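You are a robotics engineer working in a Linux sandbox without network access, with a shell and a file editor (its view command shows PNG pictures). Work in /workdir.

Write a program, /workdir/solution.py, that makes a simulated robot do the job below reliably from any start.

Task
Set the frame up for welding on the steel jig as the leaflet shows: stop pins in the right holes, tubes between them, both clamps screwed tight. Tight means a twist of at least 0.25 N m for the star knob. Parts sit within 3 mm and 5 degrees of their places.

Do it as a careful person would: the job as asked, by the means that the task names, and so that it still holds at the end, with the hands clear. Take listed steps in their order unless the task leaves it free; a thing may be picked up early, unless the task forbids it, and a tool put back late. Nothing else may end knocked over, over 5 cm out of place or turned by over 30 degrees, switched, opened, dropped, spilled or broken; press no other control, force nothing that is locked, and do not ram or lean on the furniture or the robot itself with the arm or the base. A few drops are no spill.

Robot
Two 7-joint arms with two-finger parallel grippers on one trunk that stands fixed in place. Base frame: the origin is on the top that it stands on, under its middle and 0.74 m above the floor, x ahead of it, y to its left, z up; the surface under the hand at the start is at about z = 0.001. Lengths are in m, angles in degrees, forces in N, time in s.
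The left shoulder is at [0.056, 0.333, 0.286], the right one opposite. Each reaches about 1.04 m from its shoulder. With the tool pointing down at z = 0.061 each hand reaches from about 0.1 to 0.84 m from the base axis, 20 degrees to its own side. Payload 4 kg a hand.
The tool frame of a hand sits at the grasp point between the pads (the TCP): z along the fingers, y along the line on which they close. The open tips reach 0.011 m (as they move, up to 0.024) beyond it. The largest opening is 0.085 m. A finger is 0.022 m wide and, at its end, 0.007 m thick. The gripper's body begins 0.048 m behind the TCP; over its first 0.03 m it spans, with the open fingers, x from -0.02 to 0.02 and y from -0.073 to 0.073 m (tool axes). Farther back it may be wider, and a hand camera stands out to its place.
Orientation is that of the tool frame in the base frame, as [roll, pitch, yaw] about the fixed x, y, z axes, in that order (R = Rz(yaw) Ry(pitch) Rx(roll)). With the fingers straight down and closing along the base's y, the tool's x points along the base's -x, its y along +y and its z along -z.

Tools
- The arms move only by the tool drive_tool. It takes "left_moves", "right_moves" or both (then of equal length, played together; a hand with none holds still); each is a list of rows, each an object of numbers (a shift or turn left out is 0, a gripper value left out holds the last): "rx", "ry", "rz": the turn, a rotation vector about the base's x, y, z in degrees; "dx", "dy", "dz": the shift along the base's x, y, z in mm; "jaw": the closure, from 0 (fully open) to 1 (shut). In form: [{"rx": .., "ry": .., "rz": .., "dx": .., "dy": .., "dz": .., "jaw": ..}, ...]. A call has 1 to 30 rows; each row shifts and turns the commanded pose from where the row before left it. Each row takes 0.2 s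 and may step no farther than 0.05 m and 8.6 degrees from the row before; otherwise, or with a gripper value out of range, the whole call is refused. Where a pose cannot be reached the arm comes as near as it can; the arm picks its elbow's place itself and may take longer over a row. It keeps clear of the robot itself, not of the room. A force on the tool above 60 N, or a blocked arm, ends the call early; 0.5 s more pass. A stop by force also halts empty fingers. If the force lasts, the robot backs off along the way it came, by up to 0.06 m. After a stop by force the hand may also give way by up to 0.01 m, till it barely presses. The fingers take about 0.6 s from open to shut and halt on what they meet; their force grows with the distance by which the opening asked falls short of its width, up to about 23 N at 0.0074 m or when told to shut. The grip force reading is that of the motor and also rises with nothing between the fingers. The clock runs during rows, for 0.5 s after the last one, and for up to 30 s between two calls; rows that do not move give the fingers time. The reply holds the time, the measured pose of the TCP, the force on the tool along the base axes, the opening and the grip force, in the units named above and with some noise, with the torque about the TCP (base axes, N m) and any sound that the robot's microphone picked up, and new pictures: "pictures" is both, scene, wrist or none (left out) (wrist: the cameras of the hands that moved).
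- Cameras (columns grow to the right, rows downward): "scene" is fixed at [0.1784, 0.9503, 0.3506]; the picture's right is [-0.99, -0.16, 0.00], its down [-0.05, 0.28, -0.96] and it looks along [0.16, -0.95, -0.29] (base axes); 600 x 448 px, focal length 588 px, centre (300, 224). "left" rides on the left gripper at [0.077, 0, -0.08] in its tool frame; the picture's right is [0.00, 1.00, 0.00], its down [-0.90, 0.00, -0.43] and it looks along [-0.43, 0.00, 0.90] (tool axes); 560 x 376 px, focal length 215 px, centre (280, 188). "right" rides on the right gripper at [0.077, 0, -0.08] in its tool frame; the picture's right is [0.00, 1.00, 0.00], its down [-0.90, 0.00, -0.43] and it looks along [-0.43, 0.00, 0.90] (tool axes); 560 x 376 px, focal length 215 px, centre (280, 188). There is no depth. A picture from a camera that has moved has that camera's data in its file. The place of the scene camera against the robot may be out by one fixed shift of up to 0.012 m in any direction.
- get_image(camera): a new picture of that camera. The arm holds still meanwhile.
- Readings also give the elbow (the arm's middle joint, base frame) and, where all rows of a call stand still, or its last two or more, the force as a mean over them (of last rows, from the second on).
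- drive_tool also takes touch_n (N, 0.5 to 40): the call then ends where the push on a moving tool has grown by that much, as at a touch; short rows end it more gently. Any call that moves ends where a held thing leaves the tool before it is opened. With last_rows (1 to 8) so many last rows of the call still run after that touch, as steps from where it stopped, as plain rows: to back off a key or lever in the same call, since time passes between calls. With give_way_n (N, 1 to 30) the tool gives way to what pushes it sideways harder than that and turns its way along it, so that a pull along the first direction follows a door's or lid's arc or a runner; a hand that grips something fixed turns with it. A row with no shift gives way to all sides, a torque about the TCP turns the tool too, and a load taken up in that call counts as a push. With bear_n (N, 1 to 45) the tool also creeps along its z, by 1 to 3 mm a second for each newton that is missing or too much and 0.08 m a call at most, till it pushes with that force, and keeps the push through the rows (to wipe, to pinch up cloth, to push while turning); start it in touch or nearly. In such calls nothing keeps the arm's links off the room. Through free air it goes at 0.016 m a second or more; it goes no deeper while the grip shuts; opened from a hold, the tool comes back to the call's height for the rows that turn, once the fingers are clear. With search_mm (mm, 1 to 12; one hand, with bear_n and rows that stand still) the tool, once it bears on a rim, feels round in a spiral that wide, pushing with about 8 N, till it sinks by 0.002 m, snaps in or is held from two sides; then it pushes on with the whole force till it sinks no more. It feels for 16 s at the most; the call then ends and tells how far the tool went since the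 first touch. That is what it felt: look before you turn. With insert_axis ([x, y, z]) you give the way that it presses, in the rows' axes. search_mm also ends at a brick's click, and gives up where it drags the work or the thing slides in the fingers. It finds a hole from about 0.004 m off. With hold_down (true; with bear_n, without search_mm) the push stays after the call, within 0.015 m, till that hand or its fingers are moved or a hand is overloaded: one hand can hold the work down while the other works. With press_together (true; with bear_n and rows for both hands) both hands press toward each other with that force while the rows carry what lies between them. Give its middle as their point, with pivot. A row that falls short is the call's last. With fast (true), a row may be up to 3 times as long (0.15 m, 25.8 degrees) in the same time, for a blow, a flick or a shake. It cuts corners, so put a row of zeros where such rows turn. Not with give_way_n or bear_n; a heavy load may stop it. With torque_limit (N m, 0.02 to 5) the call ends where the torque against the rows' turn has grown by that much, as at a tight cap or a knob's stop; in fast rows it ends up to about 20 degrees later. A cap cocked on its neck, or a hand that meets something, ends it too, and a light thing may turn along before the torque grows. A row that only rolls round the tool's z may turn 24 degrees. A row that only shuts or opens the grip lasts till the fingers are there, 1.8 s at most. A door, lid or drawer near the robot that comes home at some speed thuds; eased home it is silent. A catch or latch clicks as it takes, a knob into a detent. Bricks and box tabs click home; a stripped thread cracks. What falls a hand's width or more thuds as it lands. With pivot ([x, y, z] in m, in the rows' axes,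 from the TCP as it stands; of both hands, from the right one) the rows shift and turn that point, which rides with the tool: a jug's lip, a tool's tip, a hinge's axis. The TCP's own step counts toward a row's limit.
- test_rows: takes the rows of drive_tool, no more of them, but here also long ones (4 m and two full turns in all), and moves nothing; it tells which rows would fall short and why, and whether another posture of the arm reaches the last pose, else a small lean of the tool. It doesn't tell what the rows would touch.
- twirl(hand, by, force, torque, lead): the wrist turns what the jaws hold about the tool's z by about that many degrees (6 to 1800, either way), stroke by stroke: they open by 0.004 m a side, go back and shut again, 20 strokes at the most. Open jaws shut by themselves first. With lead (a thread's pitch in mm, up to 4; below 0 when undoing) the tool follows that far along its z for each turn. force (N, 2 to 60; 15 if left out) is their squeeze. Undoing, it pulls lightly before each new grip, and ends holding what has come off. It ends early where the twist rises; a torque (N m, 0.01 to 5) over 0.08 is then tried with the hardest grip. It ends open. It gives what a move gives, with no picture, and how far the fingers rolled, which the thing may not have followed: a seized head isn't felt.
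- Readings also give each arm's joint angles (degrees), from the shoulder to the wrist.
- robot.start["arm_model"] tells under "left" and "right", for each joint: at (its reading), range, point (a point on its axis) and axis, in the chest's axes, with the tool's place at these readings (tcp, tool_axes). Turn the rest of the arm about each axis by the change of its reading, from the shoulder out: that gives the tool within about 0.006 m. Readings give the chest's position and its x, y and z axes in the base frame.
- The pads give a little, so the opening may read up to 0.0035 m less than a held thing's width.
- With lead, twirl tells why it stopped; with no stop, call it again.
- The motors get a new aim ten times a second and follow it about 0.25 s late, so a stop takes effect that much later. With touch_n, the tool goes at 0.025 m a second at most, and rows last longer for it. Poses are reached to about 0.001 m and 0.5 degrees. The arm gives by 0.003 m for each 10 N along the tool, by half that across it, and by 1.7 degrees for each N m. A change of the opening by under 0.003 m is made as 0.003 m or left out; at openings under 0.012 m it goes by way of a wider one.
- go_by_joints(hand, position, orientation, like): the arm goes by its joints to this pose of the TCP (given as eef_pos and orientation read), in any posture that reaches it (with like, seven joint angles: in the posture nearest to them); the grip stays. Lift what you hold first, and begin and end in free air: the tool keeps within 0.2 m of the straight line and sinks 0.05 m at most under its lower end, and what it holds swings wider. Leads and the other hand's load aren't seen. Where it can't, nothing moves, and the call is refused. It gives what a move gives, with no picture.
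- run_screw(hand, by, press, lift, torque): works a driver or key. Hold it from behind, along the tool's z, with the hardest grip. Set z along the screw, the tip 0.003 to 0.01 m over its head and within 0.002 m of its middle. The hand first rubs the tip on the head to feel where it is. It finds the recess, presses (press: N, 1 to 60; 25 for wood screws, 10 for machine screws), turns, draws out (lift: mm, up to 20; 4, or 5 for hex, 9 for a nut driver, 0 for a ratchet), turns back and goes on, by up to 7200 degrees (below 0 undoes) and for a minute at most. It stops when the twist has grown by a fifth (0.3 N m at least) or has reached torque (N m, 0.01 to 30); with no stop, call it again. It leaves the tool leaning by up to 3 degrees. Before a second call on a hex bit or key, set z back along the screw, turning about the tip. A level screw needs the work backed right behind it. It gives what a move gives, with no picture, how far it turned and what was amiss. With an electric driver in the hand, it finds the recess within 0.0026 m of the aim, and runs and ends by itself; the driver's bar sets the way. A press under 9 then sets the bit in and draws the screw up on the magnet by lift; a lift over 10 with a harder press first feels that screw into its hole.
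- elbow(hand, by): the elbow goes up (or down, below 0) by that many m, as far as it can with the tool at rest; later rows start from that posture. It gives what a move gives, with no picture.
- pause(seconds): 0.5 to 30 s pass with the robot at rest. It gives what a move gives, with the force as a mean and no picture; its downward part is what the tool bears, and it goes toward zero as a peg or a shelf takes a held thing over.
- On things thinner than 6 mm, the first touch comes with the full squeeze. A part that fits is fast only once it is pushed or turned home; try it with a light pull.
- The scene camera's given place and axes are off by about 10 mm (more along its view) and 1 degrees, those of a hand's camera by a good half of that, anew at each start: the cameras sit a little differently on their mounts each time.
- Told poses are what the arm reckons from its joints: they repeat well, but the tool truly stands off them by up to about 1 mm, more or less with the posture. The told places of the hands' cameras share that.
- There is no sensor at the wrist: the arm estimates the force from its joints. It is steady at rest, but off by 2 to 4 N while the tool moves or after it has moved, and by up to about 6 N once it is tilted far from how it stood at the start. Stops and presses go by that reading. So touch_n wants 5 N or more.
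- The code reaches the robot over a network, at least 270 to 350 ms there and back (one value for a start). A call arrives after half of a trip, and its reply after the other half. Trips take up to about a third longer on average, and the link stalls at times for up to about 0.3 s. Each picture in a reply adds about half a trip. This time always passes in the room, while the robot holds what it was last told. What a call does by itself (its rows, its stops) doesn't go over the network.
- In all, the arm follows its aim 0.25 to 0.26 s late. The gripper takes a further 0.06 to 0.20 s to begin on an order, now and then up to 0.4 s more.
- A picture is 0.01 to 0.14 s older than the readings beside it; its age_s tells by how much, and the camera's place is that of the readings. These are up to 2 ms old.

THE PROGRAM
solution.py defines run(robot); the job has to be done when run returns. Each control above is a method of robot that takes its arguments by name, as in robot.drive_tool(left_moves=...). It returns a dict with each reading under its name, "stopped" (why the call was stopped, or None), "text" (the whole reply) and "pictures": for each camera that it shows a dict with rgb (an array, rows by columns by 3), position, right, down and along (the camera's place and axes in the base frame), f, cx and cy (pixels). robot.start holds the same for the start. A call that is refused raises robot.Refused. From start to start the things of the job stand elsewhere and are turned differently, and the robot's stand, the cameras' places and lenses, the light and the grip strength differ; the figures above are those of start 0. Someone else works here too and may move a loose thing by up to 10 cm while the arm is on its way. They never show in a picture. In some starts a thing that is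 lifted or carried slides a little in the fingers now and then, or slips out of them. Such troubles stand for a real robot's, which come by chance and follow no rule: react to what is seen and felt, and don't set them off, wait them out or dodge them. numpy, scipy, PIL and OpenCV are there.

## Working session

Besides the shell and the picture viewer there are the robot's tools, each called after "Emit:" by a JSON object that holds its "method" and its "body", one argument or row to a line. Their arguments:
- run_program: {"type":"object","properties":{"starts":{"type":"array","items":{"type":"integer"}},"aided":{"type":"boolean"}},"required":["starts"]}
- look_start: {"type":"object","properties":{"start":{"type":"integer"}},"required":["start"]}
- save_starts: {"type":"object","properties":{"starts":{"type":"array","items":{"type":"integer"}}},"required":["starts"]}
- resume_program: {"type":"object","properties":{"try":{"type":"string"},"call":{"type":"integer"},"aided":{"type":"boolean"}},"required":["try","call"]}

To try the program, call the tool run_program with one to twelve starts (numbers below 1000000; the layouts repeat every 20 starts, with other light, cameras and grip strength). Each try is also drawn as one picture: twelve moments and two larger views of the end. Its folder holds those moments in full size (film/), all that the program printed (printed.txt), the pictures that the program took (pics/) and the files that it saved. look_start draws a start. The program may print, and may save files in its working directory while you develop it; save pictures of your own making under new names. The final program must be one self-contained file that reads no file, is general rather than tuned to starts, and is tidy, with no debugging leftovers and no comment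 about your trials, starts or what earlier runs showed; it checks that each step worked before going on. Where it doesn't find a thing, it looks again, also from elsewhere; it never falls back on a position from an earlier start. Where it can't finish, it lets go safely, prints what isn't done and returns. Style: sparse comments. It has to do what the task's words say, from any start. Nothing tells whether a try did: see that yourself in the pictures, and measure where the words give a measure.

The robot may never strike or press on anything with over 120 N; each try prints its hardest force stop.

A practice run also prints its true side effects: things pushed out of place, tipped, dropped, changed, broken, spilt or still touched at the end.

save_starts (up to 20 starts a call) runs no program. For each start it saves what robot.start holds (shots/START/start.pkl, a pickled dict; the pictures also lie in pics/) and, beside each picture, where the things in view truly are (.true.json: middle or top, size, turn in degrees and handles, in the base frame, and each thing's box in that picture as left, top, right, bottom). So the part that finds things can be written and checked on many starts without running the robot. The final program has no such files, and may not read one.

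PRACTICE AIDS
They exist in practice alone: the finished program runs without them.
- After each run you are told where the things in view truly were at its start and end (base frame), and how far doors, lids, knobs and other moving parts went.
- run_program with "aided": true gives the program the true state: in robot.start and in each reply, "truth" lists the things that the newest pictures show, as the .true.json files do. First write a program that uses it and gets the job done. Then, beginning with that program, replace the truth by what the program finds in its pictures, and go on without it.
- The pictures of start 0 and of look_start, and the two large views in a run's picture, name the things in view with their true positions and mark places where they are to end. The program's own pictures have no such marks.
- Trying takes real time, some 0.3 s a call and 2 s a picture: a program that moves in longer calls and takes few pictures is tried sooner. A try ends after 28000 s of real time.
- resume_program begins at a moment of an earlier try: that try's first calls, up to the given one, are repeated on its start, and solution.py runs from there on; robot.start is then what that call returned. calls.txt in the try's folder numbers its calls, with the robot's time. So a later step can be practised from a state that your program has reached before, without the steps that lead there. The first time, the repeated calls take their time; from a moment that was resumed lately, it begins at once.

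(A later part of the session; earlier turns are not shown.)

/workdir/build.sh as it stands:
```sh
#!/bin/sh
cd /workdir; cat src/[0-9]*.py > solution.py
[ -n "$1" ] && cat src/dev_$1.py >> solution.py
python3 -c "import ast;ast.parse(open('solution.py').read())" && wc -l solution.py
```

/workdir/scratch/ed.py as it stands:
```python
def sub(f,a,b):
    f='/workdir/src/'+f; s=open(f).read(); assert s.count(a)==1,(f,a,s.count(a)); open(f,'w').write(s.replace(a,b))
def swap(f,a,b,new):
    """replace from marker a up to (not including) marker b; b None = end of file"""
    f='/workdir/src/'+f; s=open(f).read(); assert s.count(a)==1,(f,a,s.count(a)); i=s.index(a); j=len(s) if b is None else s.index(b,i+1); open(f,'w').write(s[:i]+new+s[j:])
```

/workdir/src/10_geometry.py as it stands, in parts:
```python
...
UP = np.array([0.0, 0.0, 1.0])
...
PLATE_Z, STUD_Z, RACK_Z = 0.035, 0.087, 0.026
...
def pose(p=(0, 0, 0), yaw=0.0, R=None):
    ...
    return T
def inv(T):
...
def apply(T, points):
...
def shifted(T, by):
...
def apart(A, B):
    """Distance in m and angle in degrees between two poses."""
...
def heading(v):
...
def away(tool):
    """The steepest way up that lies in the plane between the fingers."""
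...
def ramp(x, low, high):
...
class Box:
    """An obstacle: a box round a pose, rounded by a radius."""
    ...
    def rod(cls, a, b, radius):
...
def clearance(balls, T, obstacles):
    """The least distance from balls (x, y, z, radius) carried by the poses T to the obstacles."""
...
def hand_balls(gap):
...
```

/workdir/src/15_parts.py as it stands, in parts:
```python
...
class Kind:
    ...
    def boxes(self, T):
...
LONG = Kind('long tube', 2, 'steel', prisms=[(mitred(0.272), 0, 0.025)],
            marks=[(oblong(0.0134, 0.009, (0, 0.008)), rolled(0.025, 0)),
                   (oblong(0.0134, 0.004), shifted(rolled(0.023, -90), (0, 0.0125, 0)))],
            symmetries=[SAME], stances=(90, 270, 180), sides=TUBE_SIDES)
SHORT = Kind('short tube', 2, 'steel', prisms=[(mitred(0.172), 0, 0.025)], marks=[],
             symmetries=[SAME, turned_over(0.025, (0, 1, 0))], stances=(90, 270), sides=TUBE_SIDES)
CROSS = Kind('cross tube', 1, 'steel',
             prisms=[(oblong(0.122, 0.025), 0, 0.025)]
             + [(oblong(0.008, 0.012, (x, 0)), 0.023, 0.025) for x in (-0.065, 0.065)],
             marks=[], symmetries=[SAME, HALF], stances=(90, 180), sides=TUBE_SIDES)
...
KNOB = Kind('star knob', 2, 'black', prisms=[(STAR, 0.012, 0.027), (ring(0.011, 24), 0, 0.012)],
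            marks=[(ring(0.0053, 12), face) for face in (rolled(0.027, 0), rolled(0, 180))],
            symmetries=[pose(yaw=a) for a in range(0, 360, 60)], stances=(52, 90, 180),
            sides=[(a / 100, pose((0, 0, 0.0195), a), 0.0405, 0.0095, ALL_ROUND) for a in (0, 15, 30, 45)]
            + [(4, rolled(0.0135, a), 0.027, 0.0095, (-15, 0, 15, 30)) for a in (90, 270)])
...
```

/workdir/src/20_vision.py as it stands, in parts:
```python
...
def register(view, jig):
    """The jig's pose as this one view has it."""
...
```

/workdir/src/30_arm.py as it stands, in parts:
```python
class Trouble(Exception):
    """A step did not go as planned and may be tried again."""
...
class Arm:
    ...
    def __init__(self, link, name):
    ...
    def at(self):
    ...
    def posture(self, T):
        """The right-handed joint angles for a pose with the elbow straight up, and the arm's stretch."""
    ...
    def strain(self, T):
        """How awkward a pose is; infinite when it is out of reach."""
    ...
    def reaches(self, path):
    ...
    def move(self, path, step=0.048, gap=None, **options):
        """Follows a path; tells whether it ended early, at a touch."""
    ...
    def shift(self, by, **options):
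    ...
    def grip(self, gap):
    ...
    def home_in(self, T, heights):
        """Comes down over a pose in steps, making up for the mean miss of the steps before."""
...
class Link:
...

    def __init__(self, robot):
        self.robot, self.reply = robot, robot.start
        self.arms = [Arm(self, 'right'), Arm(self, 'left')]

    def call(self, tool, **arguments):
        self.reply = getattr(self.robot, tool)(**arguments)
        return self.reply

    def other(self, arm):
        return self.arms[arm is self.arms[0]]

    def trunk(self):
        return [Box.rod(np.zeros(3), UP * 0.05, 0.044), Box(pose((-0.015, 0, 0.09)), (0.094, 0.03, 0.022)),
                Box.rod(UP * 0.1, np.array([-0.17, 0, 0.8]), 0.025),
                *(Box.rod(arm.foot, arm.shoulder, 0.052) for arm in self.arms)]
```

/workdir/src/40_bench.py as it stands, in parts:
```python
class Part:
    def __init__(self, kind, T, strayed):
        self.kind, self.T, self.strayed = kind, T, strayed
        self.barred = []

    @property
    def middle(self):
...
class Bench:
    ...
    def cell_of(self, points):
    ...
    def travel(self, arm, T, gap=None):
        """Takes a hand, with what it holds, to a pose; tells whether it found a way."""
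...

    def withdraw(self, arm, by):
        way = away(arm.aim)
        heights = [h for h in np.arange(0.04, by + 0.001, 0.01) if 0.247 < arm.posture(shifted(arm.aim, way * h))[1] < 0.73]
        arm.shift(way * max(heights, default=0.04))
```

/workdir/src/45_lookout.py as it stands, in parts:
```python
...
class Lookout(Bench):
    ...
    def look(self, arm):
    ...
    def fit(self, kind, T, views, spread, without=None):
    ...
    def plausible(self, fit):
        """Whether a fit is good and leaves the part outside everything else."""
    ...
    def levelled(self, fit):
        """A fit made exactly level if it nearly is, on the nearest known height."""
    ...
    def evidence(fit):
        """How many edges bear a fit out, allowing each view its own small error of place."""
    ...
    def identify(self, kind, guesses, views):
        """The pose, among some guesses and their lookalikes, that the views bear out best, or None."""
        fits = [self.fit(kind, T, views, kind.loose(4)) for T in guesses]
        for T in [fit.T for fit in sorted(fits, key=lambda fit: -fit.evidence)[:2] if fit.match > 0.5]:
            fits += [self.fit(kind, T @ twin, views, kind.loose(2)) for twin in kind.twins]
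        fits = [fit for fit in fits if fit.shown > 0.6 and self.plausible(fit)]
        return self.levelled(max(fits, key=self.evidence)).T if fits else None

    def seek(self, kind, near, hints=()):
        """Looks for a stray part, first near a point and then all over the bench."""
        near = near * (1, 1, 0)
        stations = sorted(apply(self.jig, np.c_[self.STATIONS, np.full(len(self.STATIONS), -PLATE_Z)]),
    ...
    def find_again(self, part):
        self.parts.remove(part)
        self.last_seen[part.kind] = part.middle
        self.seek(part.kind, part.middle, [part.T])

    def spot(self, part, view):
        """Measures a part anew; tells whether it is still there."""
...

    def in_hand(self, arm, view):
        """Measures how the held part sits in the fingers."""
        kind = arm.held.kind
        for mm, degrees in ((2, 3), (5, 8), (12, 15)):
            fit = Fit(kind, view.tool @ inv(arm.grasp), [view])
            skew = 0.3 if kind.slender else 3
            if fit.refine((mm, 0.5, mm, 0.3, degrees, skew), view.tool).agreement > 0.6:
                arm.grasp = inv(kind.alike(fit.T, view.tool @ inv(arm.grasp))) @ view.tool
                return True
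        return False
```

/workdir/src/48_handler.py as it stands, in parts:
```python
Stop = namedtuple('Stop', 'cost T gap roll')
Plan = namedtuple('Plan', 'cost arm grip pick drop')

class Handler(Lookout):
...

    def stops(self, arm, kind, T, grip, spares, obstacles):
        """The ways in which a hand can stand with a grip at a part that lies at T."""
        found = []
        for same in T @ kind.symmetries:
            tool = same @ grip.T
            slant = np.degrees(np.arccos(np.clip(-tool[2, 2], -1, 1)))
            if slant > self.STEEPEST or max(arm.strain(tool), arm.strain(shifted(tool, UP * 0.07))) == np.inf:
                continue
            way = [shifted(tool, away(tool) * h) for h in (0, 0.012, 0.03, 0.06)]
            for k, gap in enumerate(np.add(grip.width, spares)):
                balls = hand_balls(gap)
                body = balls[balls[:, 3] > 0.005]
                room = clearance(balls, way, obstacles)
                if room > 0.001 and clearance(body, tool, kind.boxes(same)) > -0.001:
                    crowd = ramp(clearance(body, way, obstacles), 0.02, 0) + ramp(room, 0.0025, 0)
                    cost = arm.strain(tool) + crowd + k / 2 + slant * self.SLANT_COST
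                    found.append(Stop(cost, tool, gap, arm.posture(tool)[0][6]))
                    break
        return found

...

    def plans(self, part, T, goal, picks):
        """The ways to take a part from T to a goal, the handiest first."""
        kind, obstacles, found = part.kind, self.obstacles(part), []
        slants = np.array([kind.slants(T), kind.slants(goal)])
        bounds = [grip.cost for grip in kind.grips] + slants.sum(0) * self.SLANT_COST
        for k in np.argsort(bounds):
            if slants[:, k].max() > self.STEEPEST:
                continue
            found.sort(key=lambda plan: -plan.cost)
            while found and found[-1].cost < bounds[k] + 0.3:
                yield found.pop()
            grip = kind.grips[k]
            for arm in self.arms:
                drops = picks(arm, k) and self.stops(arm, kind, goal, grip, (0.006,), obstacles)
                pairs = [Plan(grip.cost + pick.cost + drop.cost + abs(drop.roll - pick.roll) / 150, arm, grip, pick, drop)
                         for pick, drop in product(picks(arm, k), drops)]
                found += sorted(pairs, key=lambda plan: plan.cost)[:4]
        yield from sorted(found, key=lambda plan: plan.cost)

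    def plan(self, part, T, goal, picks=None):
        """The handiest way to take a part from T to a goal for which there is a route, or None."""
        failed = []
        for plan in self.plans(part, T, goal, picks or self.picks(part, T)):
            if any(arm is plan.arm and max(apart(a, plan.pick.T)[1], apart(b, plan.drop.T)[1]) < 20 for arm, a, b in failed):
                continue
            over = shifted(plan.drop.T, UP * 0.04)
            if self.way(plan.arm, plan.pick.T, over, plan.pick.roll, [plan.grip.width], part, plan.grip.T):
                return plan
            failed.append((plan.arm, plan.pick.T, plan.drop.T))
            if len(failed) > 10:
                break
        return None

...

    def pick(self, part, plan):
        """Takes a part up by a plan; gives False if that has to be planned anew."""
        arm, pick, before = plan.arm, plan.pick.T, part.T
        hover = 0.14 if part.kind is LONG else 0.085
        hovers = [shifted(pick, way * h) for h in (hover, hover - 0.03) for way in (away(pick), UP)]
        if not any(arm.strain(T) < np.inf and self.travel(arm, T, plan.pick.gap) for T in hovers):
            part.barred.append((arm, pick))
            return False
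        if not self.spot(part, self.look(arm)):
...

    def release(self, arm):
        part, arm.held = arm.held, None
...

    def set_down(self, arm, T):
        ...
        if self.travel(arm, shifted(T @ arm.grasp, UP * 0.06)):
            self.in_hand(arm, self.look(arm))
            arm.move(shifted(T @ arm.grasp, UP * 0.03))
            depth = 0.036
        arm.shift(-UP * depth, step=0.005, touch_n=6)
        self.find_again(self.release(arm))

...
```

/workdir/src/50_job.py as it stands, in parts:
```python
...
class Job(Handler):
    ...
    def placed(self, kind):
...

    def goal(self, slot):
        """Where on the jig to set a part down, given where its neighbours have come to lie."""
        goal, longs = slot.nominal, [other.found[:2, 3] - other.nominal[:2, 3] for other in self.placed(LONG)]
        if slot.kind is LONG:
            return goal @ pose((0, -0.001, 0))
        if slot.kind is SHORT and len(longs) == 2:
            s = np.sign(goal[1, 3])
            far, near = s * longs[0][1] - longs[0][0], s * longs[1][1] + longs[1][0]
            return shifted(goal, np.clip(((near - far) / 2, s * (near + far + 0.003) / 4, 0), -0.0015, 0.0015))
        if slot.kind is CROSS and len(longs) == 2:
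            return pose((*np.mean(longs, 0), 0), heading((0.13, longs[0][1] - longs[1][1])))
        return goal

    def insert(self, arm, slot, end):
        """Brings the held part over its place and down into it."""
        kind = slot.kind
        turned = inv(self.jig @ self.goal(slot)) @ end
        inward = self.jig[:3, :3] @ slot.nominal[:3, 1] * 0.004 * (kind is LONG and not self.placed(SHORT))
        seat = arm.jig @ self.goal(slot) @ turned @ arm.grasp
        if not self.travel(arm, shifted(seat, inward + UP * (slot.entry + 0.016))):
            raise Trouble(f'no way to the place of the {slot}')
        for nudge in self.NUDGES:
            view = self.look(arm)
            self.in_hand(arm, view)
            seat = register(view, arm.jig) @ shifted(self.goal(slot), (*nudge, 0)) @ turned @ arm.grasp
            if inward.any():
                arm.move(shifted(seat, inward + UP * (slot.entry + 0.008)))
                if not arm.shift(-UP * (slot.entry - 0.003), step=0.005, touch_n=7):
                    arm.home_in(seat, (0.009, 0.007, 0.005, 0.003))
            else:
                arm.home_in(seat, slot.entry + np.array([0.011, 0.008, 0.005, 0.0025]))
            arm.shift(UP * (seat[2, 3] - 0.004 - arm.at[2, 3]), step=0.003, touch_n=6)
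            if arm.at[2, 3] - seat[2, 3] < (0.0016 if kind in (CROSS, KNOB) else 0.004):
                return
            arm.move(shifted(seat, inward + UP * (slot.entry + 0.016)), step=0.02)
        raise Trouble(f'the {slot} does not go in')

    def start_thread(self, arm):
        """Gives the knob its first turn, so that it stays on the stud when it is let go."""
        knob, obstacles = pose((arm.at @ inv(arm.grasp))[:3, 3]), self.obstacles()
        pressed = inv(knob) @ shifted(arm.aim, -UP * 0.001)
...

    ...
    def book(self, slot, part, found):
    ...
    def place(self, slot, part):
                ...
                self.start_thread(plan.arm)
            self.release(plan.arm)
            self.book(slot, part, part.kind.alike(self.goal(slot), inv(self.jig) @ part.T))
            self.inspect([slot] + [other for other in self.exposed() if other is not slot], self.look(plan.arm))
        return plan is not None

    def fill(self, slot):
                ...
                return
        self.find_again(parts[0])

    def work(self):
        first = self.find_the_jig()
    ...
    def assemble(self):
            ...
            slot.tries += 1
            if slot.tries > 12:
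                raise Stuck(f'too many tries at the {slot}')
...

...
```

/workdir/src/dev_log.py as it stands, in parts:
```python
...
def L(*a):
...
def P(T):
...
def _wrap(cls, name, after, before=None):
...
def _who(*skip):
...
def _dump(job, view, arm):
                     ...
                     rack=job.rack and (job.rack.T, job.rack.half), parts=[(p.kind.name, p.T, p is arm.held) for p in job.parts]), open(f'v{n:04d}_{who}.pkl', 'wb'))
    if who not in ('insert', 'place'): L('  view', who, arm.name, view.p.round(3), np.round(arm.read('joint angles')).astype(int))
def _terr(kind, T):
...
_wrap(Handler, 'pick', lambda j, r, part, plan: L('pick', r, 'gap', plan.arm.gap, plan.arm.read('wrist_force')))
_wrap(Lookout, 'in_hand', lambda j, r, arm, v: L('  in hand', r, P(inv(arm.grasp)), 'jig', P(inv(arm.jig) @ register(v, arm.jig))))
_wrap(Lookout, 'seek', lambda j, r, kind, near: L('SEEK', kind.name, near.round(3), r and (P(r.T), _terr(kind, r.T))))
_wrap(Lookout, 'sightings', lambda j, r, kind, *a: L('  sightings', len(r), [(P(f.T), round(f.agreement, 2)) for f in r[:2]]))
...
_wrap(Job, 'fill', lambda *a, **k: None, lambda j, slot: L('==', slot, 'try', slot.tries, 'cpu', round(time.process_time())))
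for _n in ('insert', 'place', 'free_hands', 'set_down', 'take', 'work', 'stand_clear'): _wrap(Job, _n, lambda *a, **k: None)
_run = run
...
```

View /workdir/scratch/sh.png

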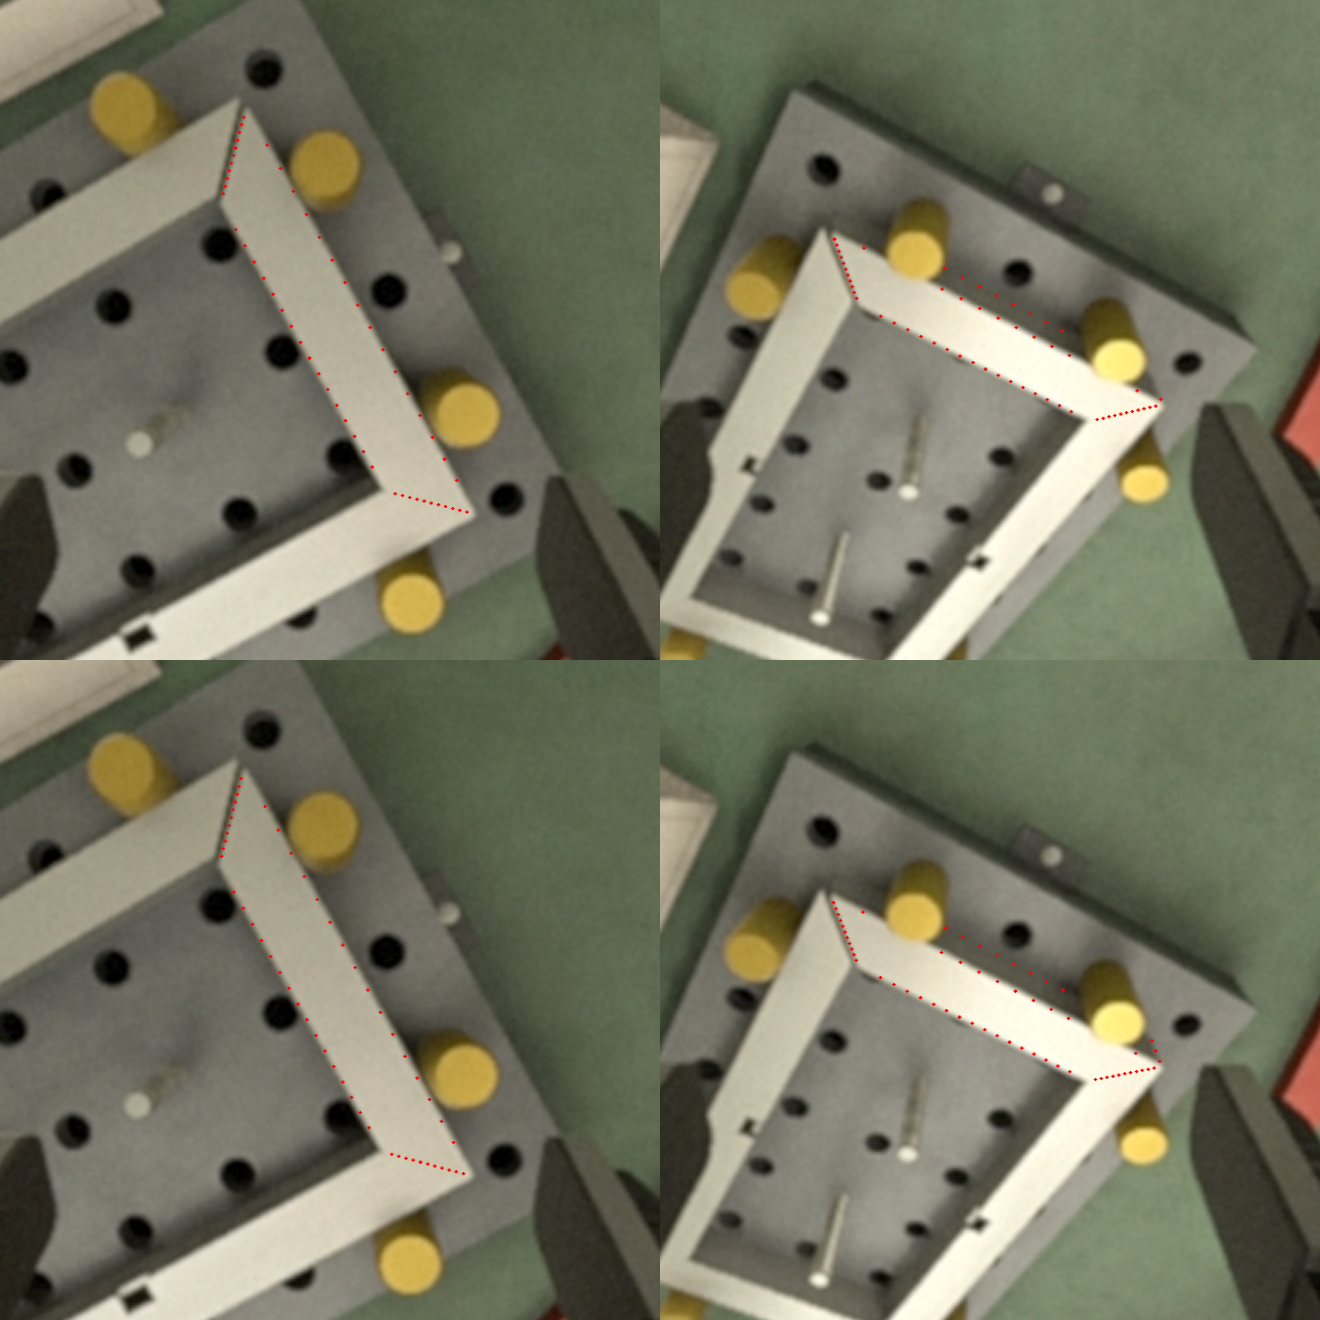

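```bash
cd /workdir && grep -h "in hand False" runs/011_start*/log.txt | cut -c1-150 | head; grep -h "no travel\|test_rows" runs/011_start[0345]/log.txt | cut -c1-330 | awk 'NR%6==1' | head -30
```

```text
[418 804s]   in hand False (9.2 0.0 30.2 y180.0 t150.0) jig (0.0 0.0 0.0 y-0.0 t0.0)
[371 740s]   no travel right (417.1 -348.9 79.6 y3.0 t150.2) [93.0, 29.5, 52.9, 139.9, -66.4, 1.4, 17.6]
[631 1537s]   no travel right (139.4 114.4 93.5 y90.0 t128.0) [85.3, 44.2, 2.7, 94.8, -2.4, 41.0, 7.4]
[395 730s]   no travel right (181.8 338.8 117.3 y9.7 t180.0) [-61.7, 15.2, 0.8, 91.9, -0.3, 73.0, 0.6]
[395 730s]   no travel right (181.8 338.8 87.3 y-35.3 t180.0) [-61.7, 15.2, 0.8, 91.9, -0.3, 73.0, 0.6]
[395 730s]   no travel right (181.8 338.8 117.3 y24.7 t180.0) [-61.7, 15.2, 0.8, 91.9, -0.3, 73.0, 0.6]
[395 730s]   no travel right (181.8 338.8 87.3 y-20.3 t180.0) [-61.7, 15.2, 0.8, 91.9, -0.3, 73.0, 0.6]
[395 730s]   no travel right (181.8 338.8 117.3 y69.7 t180.0) [-61.7, 15.2, 0.8, 91.9, -0.3, 73.0, 0.6]
[407 798s]   no travel right (182.0 339.0 87.3 y-4.4 t180.0) [64.5, 29.8, 1.4, 100.5, 24.3, 53.6, -108.4]
[407 798s]   no travel right (182.0 339.0 117.3 y55.6 t180.0) [64.5, 29.8, 1.4, 100.5, 24.3, 53.6, -108.4]
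[407 798s]   no travel right (182.0 339.0 87.3 y-34.4 t180.0) [64.5, 29.8, 1.4, 100.5, 24.3, 53.6, -108.4]
[407 798s]   no travel right (182.0 339.0 117.3 y-19.4 t180.0) [64.5, 29.8, 1.4, 100.5, 24.3, 53.6, -108.4]
[407 798s]   no travel right (182.0 339.0 87.3 y40.6 t180.0) [64.5, 29.8, 1.4, 100.5, 24.3, 53.6, -108.4]
[419 864s]   no travel right (182.1 338.7 117.3 y-4.8 t180.0) [64.5, 29.7, 1.2, 100.6, 24.5, 53.5, -108.7]
[419 864s]   no travel right (182.1 338.7 87.3 y10.2 t180.0) [64.5, 29.7, 1.2, 100.6, 24.5, 53.5, -108.7]
[419 864s]   no travel right (182.1 338.7 117.3 y-34.8 t180.0) [64.5, 29.7, 1.2, 100.6, 24.5, 53.5, -108.7]
[419 864s]   no travel right (182.1 338.7 87.3 y25.2 t180.0) [64.5, 29.7, 1.2, 100.6, 24.5, 53.5, -108.7]
[419 864s]   no travel right (182.1 338.7 117.3 y40.2 t180.0) [64.5, 29.7, 1.2, 100.6, 24.5, 53.5, -108.7]
[419 864s]   no travel right (182.1 338.7 87.3 y70.2 t180.0) [64.5, 29.7, 1.2, 100.6, 24.5, 53.5, -108.7]
[431 928s]   no travel right (182.2 338.9 117.3 y11.0 t180.0) [65.3, 29.5, 2.6, 100.7, 23.4, 53.1, -107.7]
[431 928s]   no travel right (182.2 338.9 87.3 y56.0 t180.0) [65.3, 29.5, 2.6, 100.7, 23.4, 53.1, -107.7]
[431 928s]   no travel right (182.2 338.9 117.3 y26.0 t180.0) [65.3, 29.5, 2.6, 100.7, 23.4, 53.1, -107.7]
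[431 928s]   no travel right (182.2 338.9 87.3 y-19.0 t180.0) [65.3, 29.5, 2.6, 100.7, 23.4, 53.1, -107.7]
[431 928s]   no travel right (182.2 338.9 117.3 y71.0 t180.0) [65.3, 29.5, 2.6, 100.7, 23.4, 53.1, -107.7]
[443 986s]   no travel right (182.2 339.0 87.3 y-4.7 t180.0) [65.1, 29.5, 2.2, 100.6, 23.8, 53.4, -108.0]
[443 986s]   no travel right (182.2 339.0 117.3 y55.3 t180.0) [65.1, 29.5, 2.2, 100.6, 23.8, 53.4, -108.0]
[443 986s]   no travel right (182.2 339.0 87.3 y-34.7 t180.0) [65.1, 29.5, 2.2, 100.6, 23.8, 53.4, -108.0]
[443 986s]   no travel right (182.2 339.0 117.3 y-19.7 t180.0) [65.1, 29.5, 2.2, 100.6, 23.8, 53.4, -108.0]
[443 986s]   no travel right (182.2 339.0 87.3 y40.3 t180.0) [65.1, 29.5, 2.2, 100.6, 23.8, 53.4, -108.0]
[455 1053s]   no travel right (181.9 339.1 117.3 y-3.8 t180.0) [64.9, 29.7, 1.8, 100.5, 24.1, 53.5, -108.4]
[455 1053s]   no travel right (181.9 339.1 87.3 y11.2 t180.0) [64.9, 29.7, 1.8, 100.5, 24.1, 53.5, -108.4]
```

```bash
cd /workdir && cat > scratch/e2.py <<'EOF'
import sys; sys.path.insert(0,'/workdir/scratch')
from ed import *
# arm / link
sub('30_arm.py','''                *(Box.rod(arm.foot, arm.shoulder, 0.052) for arm in self.arms)]
''','''                *(Box.rod(arm.foot, arm.shoulder, 0.052) for arm in self.arms)]

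    @lru_cache
    def berth(self, arm):
        """The room round the trunk and the other, parked arm that a hand stays out of."""
        shoulder = self.other(arm).shoulder
        return [Box(box.T, box.half, box.radius + 0.016)
                for box in self.trunk() + [Box.rod(shoulder, shoulder + UP * 0.4, 0.06)]]
''')
sub('40_bench.py','''        self.kind, self.T, self.strayed = kind, T, strayed
        self.barred = []
''','''        self.kind, self.T, self.strayed = kind, T, strayed
''')
swap('40_bench.py','''    def withdraw(self, arm, by):''',None,'''    def withdraw(self, arm, by):
        for way, length in product((away(arm.aim), -arm.aim[:3, 2]), (by, 0.065, 0.04)):
            T = shifted(arm.aim, way * length)
            if 0.247 < arm.posture(T)[1] < 0.73 and arm.reaches([T]):
                return arm.move(T)
        arm.shift(away(arm.aim) * 0.04)
''')
# lookout
sub('45_lookout.py','''        fits = [fit for fit in fits if fit.shown > 0.6 and self.plausible(fit)]
        return self.levelled(max(fits, key=self.evidence)).T if fits else None
''','''        fits = [fit for fit in fits if fit.shown > 0.6 and self.plausible(fit)]
        if not fits:
            return None
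        best = max(fits, key=lambda fit: self.evidence(fit) * (fit.agreement + 0.06 * abs(fit.T[2, 2])) ** 2)
        return self.levelled(best).T
''')
sub('45_lookout.py','''        self.seek(part.kind, part.middle, [part.T])
''','''        on_plate = shifted(part.T, UP * (PLATE_Z + part.kind.middle[2] - part.middle[2]))
        self.seek(part.kind, part.middle, [part.T, on_plate])
''')
# handler
sub('48_handler.py',"""Plan = namedtuple('Plan', 'cost arm grip pick drop')""","""Plan = namedtuple('Plan', 'cost arm grip pick drop path', defaults=[None])""")
swap('48_handler.py','''    def stops(self''','''    def plans(self''','''    def __init__(self, robot):
        super().__init__(robot)
        self.shunned = []

    def dislike(self, arm, tool):
        """The cost of coming near poses that have failed with this arm."""
        gaps = [apart(tool, T) for other, T in self.shunned if other is arm]
        cost = sum(1.5 + 6 * ramp(askew, 25, 8) for off, askew in gaps if off < 0.05)
        return cost if cost < 7 else np.inf

    def stops(self, arm, kind, T, grip, spares, obstacles):
        """The ways in which a hand can stand with a grip at a part that lies at T."""
        found, obstacles = [], obstacles + self.link.berth(arm)
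        for same in T @ kind.symmetries:
            tool = same @ grip.T
            slant = np.degrees(np.arccos(np.clip(-tool[2, 2], -1, 1)))
            if slant > self.STEEPEST or arm.strain(shifted(tool, UP * 0.07)) == np.inf:
                continue
            cost = arm.strain(tool) + self.dislike(arm, tool) + slant * self.SLANT_COST
            if cost == np.inf:
                continue
            way = [shifted(tool, away(tool) * h) for h in (0, 0.012, 0.03, 0.06)]
            for k, gap in enumerate(np.add(grip.width, spares)):
                balls = hand_balls(gap)
                body = balls[balls[:, 3] > 0.005]
                room = clearance(balls, way, obstacles)
                if room > 0.001 and clearance(body, tool, kind.boxes(same)) > -0.001:
                    crowd = ramp(clearance(body, way, obstacles), 0.02, 0) + ramp(room, 0.0025, 0)
                    found.append(Stop(cost + crowd + k / 2, tool, gap, arm.posture(tool)[0][6]))
                    break
        return found

    def picks(self, part, T):
        """A function that gives the stops at which an arm can take a part at T by one of its grips."""
        obstacles = self.obstacles(part)

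        @lru_cache(None)
        def of(arm, k):
            found = []
            for stop in self.stops(arm, part.kind, T, part.kind.grips[k], (0.012, 0.007), obstacles):
                off, askew = apart(shifted(stop.T, UP * 0.1), arm.aim)
                tips = apply(stop.T, np.outer((1, -1), (0, stop.gap / 2 + 0.008, 0)) + (0, 0, 0.02))
                unknown = (tips[:, 2] < 0.02) & ~self.bare[self.cell_of(tips)]
                found.append(stop._replace(cost=stop.cost + off + askew / 300 + unknown.mean()))
            return found
        return of

''')
sub('48_handler.py','''            if self.way(plan.arm, plan.pick.T, over, plan.pick.roll, [plan.grip.width], part, plan.grip.T):
                return plan
''','''            path = self.way(plan.arm, plan.pick.T, over, plan.pick.roll, [plan.grip.width], part, plan.grip.T)
            if path:
                return plan._replace(path=path)
''')
swap('48_handler.py','''    def pick(self, part, plan):''','''    def release(self''','''    def shun(self, arm, T):
        self.shunned.append((arm, T))
        return False

    def pick(self, part, plan):
        """Takes a part up by a plan; gives False if that has to be planned anew."""
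        arm, pick, before = plan.arm, plan.pick.T, part.T
        hover = 0.14 if part.kind is LONG else 0.085
        hovers = [shifted(pick, way * h) for h in (hover, hover - 0.03) for way in (away(pick), UP)]
        if not any(arm.strain(T) < np.inf and self.travel(arm, T, plan.pick.gap) for T in hovers):
            return self.shun(arm, pick)
        if not self.spot(part, self.look(arm)):
            self.shun(arm, pick)
            self.find_again(part)
            raise Trouble(f'the {part.kind.name} is not where it was')
        off, askew = apart(part.T, before)
        if off > 0.006 or askew > 8:
            return False
        pick = part.T @ inv(before) @ pick
        start = shifted(pick, away(pick) * 0.036)
        if not arm.reaches([start, pick, *plan.path, plan.drop.T]):
            return self.shun(arm, plan.drop.T if arm.reaches([start, pick, plan.path[0]]) else pick)
        arm.move(start)
        if arm.shift(pick[:3, 3] - arm.at[:3, 3], step=0.005, touch_n=9):
            arm.shift(away(pick) * 0.0015)
        if apart(arm.at, pick)[0] < 0.005:
            if self.close_on(arm, part, pick, plan.grip):
                return True
            arm.grip(plan.pick.gap)
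        arm.move(shifted(pick, away(pick) * 0.06))
        return self.shun(arm, pick)

    def close_on(self, arm, part, pick, grip):
        """Shuts the fingers; tells whether they hold the part as they should."""
        arm.grip(0)
        if abs(arm.gap - grip.width) > 0.004:
            arm.grip(0)
        if abs(arm.gap - grip.width) > 0.004:
            return False
        arm.grasp = grip.T @ pose(apply(inv(pick), arm.at[:3, 3]) * (1, 0, 1))
        if part.kind.slender and not self.in_hand(arm, part.kind, self.look(arm)):
            return False
        arm.held, arm.width = part, arm.gap
        return True

    def take(self, part, planner):
        """Takes a part up by the first plan that works; gives that plan, or None if there is none."""
        for _ in range(12):
            plan = planner()
            if plan is None or self.pick(part, plan):
                return plan
        self.find_again(part)
        raise Trouble(f'the {part.kind.name} could not be taken')

''')
sub('45_lookout.py','''    def in_hand(self, arm, view):
        """Measures how the held part sits in the fingers."""
        kind = arm.held.kind
''','''    def in_hand(self, arm, kind, view):
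        """Measures how a part sits in the fingers."""
''')
sub('48_handler.py','''            self.in_hand(arm, self.look(arm))
            arm.move(shifted(T @ arm.grasp, UP * 0.03))
            depth = 0.036
''','''            self.in_hand(arm, arm.held.kind, self.look(arm))
            arm.move(shifted(T @ arm.grasp, UP * 0.03))
            depth = 0.036
        else:
            self.shun(arm, T @ arm.grasp)
''')
# job
swap('50_job.py','''    def goal(self, slot):''','''    def start_thread''','''    def goal(self, slot):
        """Where on the jig to set a part down, given where its neighbours have come to lie."""
        goal, longs = slot.nominal, [other.found[:2, 3] - other.nominal[:2, 3] for other in self.placed(LONG)]
        if slot.kind is LONG:
            return goal @ pose((0, -0.0011, 0))
        if slot.kind is SHORT and len(longs) == 2:
            s = np.sign(goal[1, 3])
            far, near = s * longs[0][1] - longs[0][0], s * longs[1][1] + longs[1][0]
            return shifted(goal, np.clip(((near - far) / 2, s * (near + far + 0.004) / 4, 0), -0.0008, 0.0008))
        if slot.kind is CROSS and len(longs) == 2:
            return pose((*np.mean(longs, 0), 0), heading((0.13, longs[0][1] - longs[1][1])))
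        return goal

    def approach(self, arm, slot, seat):
        """Lines the held part up just over whatever it has to pass closely; tells whether it got there."""
        steps = np.array([0.0095, 0.007, 0.005, 0.003])
        if slot.kind not in (LONG, SHORT):
            arm.home_in(seat, slot.entry + steps)
            return True
        inward = self.jig[:3, :3] @ slot.nominal[:3, 1]
        mitres = 0.025 * bool(self.placed(SHORT if slot.kind is LONG else LONG))
        arm.move(shifted(seat, inward * 0.003 + UP * (slot.entry + 0.008)))
        if arm.shift(-UP * (slot.entry + 0.008 - mitres - steps[0]), step=0.005, touch_n=7):
            return False
        to_pins = 0.0014 + (inv(slot.nominal) @ self.goal(slot))[1, 3]
        arm.home_in(shifted(seat, -inward * to_pins * bool(mitres)), mitres + steps)
        if mitres and not arm.shift(-UP * 0.008, step=0.003, touch_n=6):
            arm.shift(inward * to_pins - UP * 0.012, step=0.003, touch_n=8)
        return True

    def insert(self, arm, slot, end):
        """Brings the held part over its place and down into it."""
        kind, goal, slide = slot.kind, self.goal(slot), np.zeros(3)
        turned = inv(self.jig @ goal) @ end
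        seat = first = arm.jig @ goal @ turned @ arm.grasp
        over = UP * (slot.entry + 0.016)
        if not self.travel(arm, shifted(seat, over)):
            self.shun(arm, seat)
            raise Trouble(f'no way to the place of the {slot}')
        for k, nudge in enumerate(self.NUDGES):
            view = self.look(arm)
            self.in_hand(arm, kind, view)
            axis = (view.tool @ inv(arm.grasp))[:3, 0]
            if k and kind.slender and abs(axis[2]) > 0.03:
                # One end was caught and the part has tipped in the fingers: go toward the low end.
                slide, nudge = slide - 0.0012 * np.sign(axis[2]) * axis * (1, 1, 0), (0, 0)
            seat = shifted(register(view, arm.jig) @ goal @ turned @ arm.grasp, slide + (*nudge, 0))
            if apart(seat, first)[1] > 24 or not arm.reaches([shifted(seat, over), seat]):
                break
            if self.approach(arm, slot, seat):
                arm.shift(UP * (seat[2, 3] - 0.004 - arm.at[2, 3]), step=0.003, touch_n=6)
                if arm.at[2, 3] - seat[2, 3] < (0.0016 if kind in (CROSS, KNOB) else 0.004):
                    return
            arm.move(shifted(seat, over), step=0.02)
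        raise Trouble(f'the {slot} does not go in')

''')
sub('50_job.py','''        self.find_again(parts[0])

''','''        self.shunned = []
        self.find_again(parts[0])

''')
sub('50_job.py','''            self.release(plan.arm)
            self.book(''','''            self.release(plan.arm)
            self.shunned = []
            self.book(''')
sub('50_job.py','slot.tries > 12','slot.tries > 25')
sub('dev_log.py',"lambda j, r, arm, v: L('  in hand'","lambda j, r, arm, kind, v: L('  in hand'")
sub('dev_log.py',"lambda j, r, kind, near: L('SEEK'","lambda j, r, kind, near, *a: L('SEEK'")
sub('dev_log.py',"if who not in ('insert', 'place')","if who not in ('insert', 'place', 'close_on')")
sub('dev_log.py',"for _n in ('insert'","_wrap(Handler, 'shun', lambda j, r, arm, T: L('  SHUN', _who(), arm.name, P(T)))\nfor _n in ('insert'")
EOF
python3 scratch/e2.py && ./build.sh log && cat scratch/plan_off.py
```

```text
1815 solution.py
import pickle,sys,time
sys.path.insert(0,'/workdir/scratch')
from off import *
class Fake:
    Refused=Exception
    def __init__(s,d): s.start=d
def layout(s):
    j=Job(Fake(pickle.load(open(f'/workdir/shots/{s}/start.pkl','rb')))); th=truth_of(s)
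    pins=np.array([t['centre'] for t in th if t['name']=='stop pin' and t['size'][2]>.05]); c=(pins.max(0)+pins.min(0))/2-(0,.33,0)
    j.jig=pose((c[0],c[1],PLATE_Z)); j.leaflet=(-.14,.3) if s in(0,6) else (-.21,.23); j.bare[:]=(j.cells[...,1]>-.51)&(j.cells[...,1]<.5)&(j.cells[...,0]<.35)&(j.floor()[...,0]>-.1)
    j.rack=Box(pose((c[0],c[1]+.33,.013)),(.122,.058,.013))
    for t in th:
        if t['name'] in K:
            k=K[t['name']]; j.parts.append(Part(k,pose((*t['centre'][:2],RACK_Z if k is PIN else 0),t['yaw']+90*(k is CROSS)),False))
    for a in j.arms: a.aim=j.rest(a)
    return j
def sl(T): return round(np.degrees(np.arccos(np.clip(-T[2,2],-1,1))))
def say(pl): return pl.arm.name[0]+(f'{sl(pl.pick.T)}/{sl(pl.drop.T)}' if sl(pl.pick.T)+sl(pl.drop.T) else '')+(f'c{pl.grip.cost:.0f}' if pl.grip.cost>.5 else '')
if __name__=='__main__':
  for s in map(int,sys.argv[1:]) if sys.argv[1:] else range(20):
    j=layout(s); out=[];t0=time.time()
    for slot in j.slots:
        goal=j.jig@slot.nominal
        loose=[p for p in j.parts if p.kind is slot.kind and not p.strayed]
        if not loose: out.append('-'); continue
        p=min(loose,key=lambda p:np.linalg.norm(p.middle-goal[:3,3]))
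        pl=j.plan(p,p.T,goal)
        if pl is None:
            d=j.detour(p,goal); out.append(f'NONE:{p.kind.name}{p.T[:2,3]}->'+(say(d)+str(d.drop.T[:2,3]) if d else 'STUCK'))
        else:
            out.append(say(pl)); arm=pl.arm
            arm.aim=shifted(pl.drop.T,UP*.09); o=j.link.other(arm); o.aim=j.rest(o)
        p.T=goal; p.strayed=True
    print(s,' '.join(out),round(time.time()-t0),flush=True)
```

```bash
cd /workdir && python3 - <<'EOF'
import sys; sys.path.insert(0,'/workdir/scratch')
from ed import *
sub('48_handler.py',"        arm.held, arm.width = part, arm.gap\n","        arm.held, arm.width, part.T = part, arm.gap, pick @ inv(grip.T)\n")
EOF
./build.sh log; (python3 scratch/plan_off.py 0 1 2 3 4 5 6 7 8 9 > scratch/a.txt 2>&1 &  python3 scratch/plan_off.py 10 11 12 13 14 15 16 17 18 19 > scratch/b.txt 2>&1; wait); cat scratch/a.txt scratch/b.txt; python3 -m pyflakes solution.py 2>&1 | head; mkdir -p old/src_v4; cp src/* old/src_v4/
```

```text
1815 solution.py
0 l l l r l l15/15 l l r r r r r l l30/30c1 l - 14
1 l l l l l l l l l l r r r l l l - 8
2 r r l l l l l l r r r r r r15/15c2 r l - 9
3 l l l r l l15/15 l l l l r r r l15/15 l l - 8
4 l l l r l l15/15 l l r r r r r l lc2 - - 7
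5 l l l l l l l l l l l r r l r r - 7
6 l r l r15/15 l r15/15 l l15/15 r r r l rc2 l l15/15c2 l - 11
7 r r l l l l l l l r r r r r r30/30c1 r - 8
8 l l l r l l15/15 l l l r r r r lc2 r15/15 l - 8
9 r r r r15/15 r r r r r r r r r r30/30c1 r r - 8
10 r l r l l r r r r15/15 r r r r rc2 r15/15c2 l - 10
11 l l l l15/15 l l l l l l r r r r l l15/15 - 10
12 r l r l15/15 l r r r r NONE:long tube[ 0.227 -0.445]->r15/15[ 0.447 -0.445] r rc2 r r rc2 l - 18
13 l l l r l l15/15 l l r r r r r l r15/15 r - 9
14 l l l l l l l l r l l r r l l l - 9
15 r r l l l l l l l lc2 r r r r r15/15c2 l - 11
16 r l r l l r r r r r r r r r15/15 r30/30c1 l - 9
17 l l l l l r l l l l r r r l r l15/15 - 7
18 l l l l l l l l r l r r r r l r - 8
19 l l l r l l15/15 l l r r r r r l lc2 - - 6
python3.13: No module named pyflakes
```

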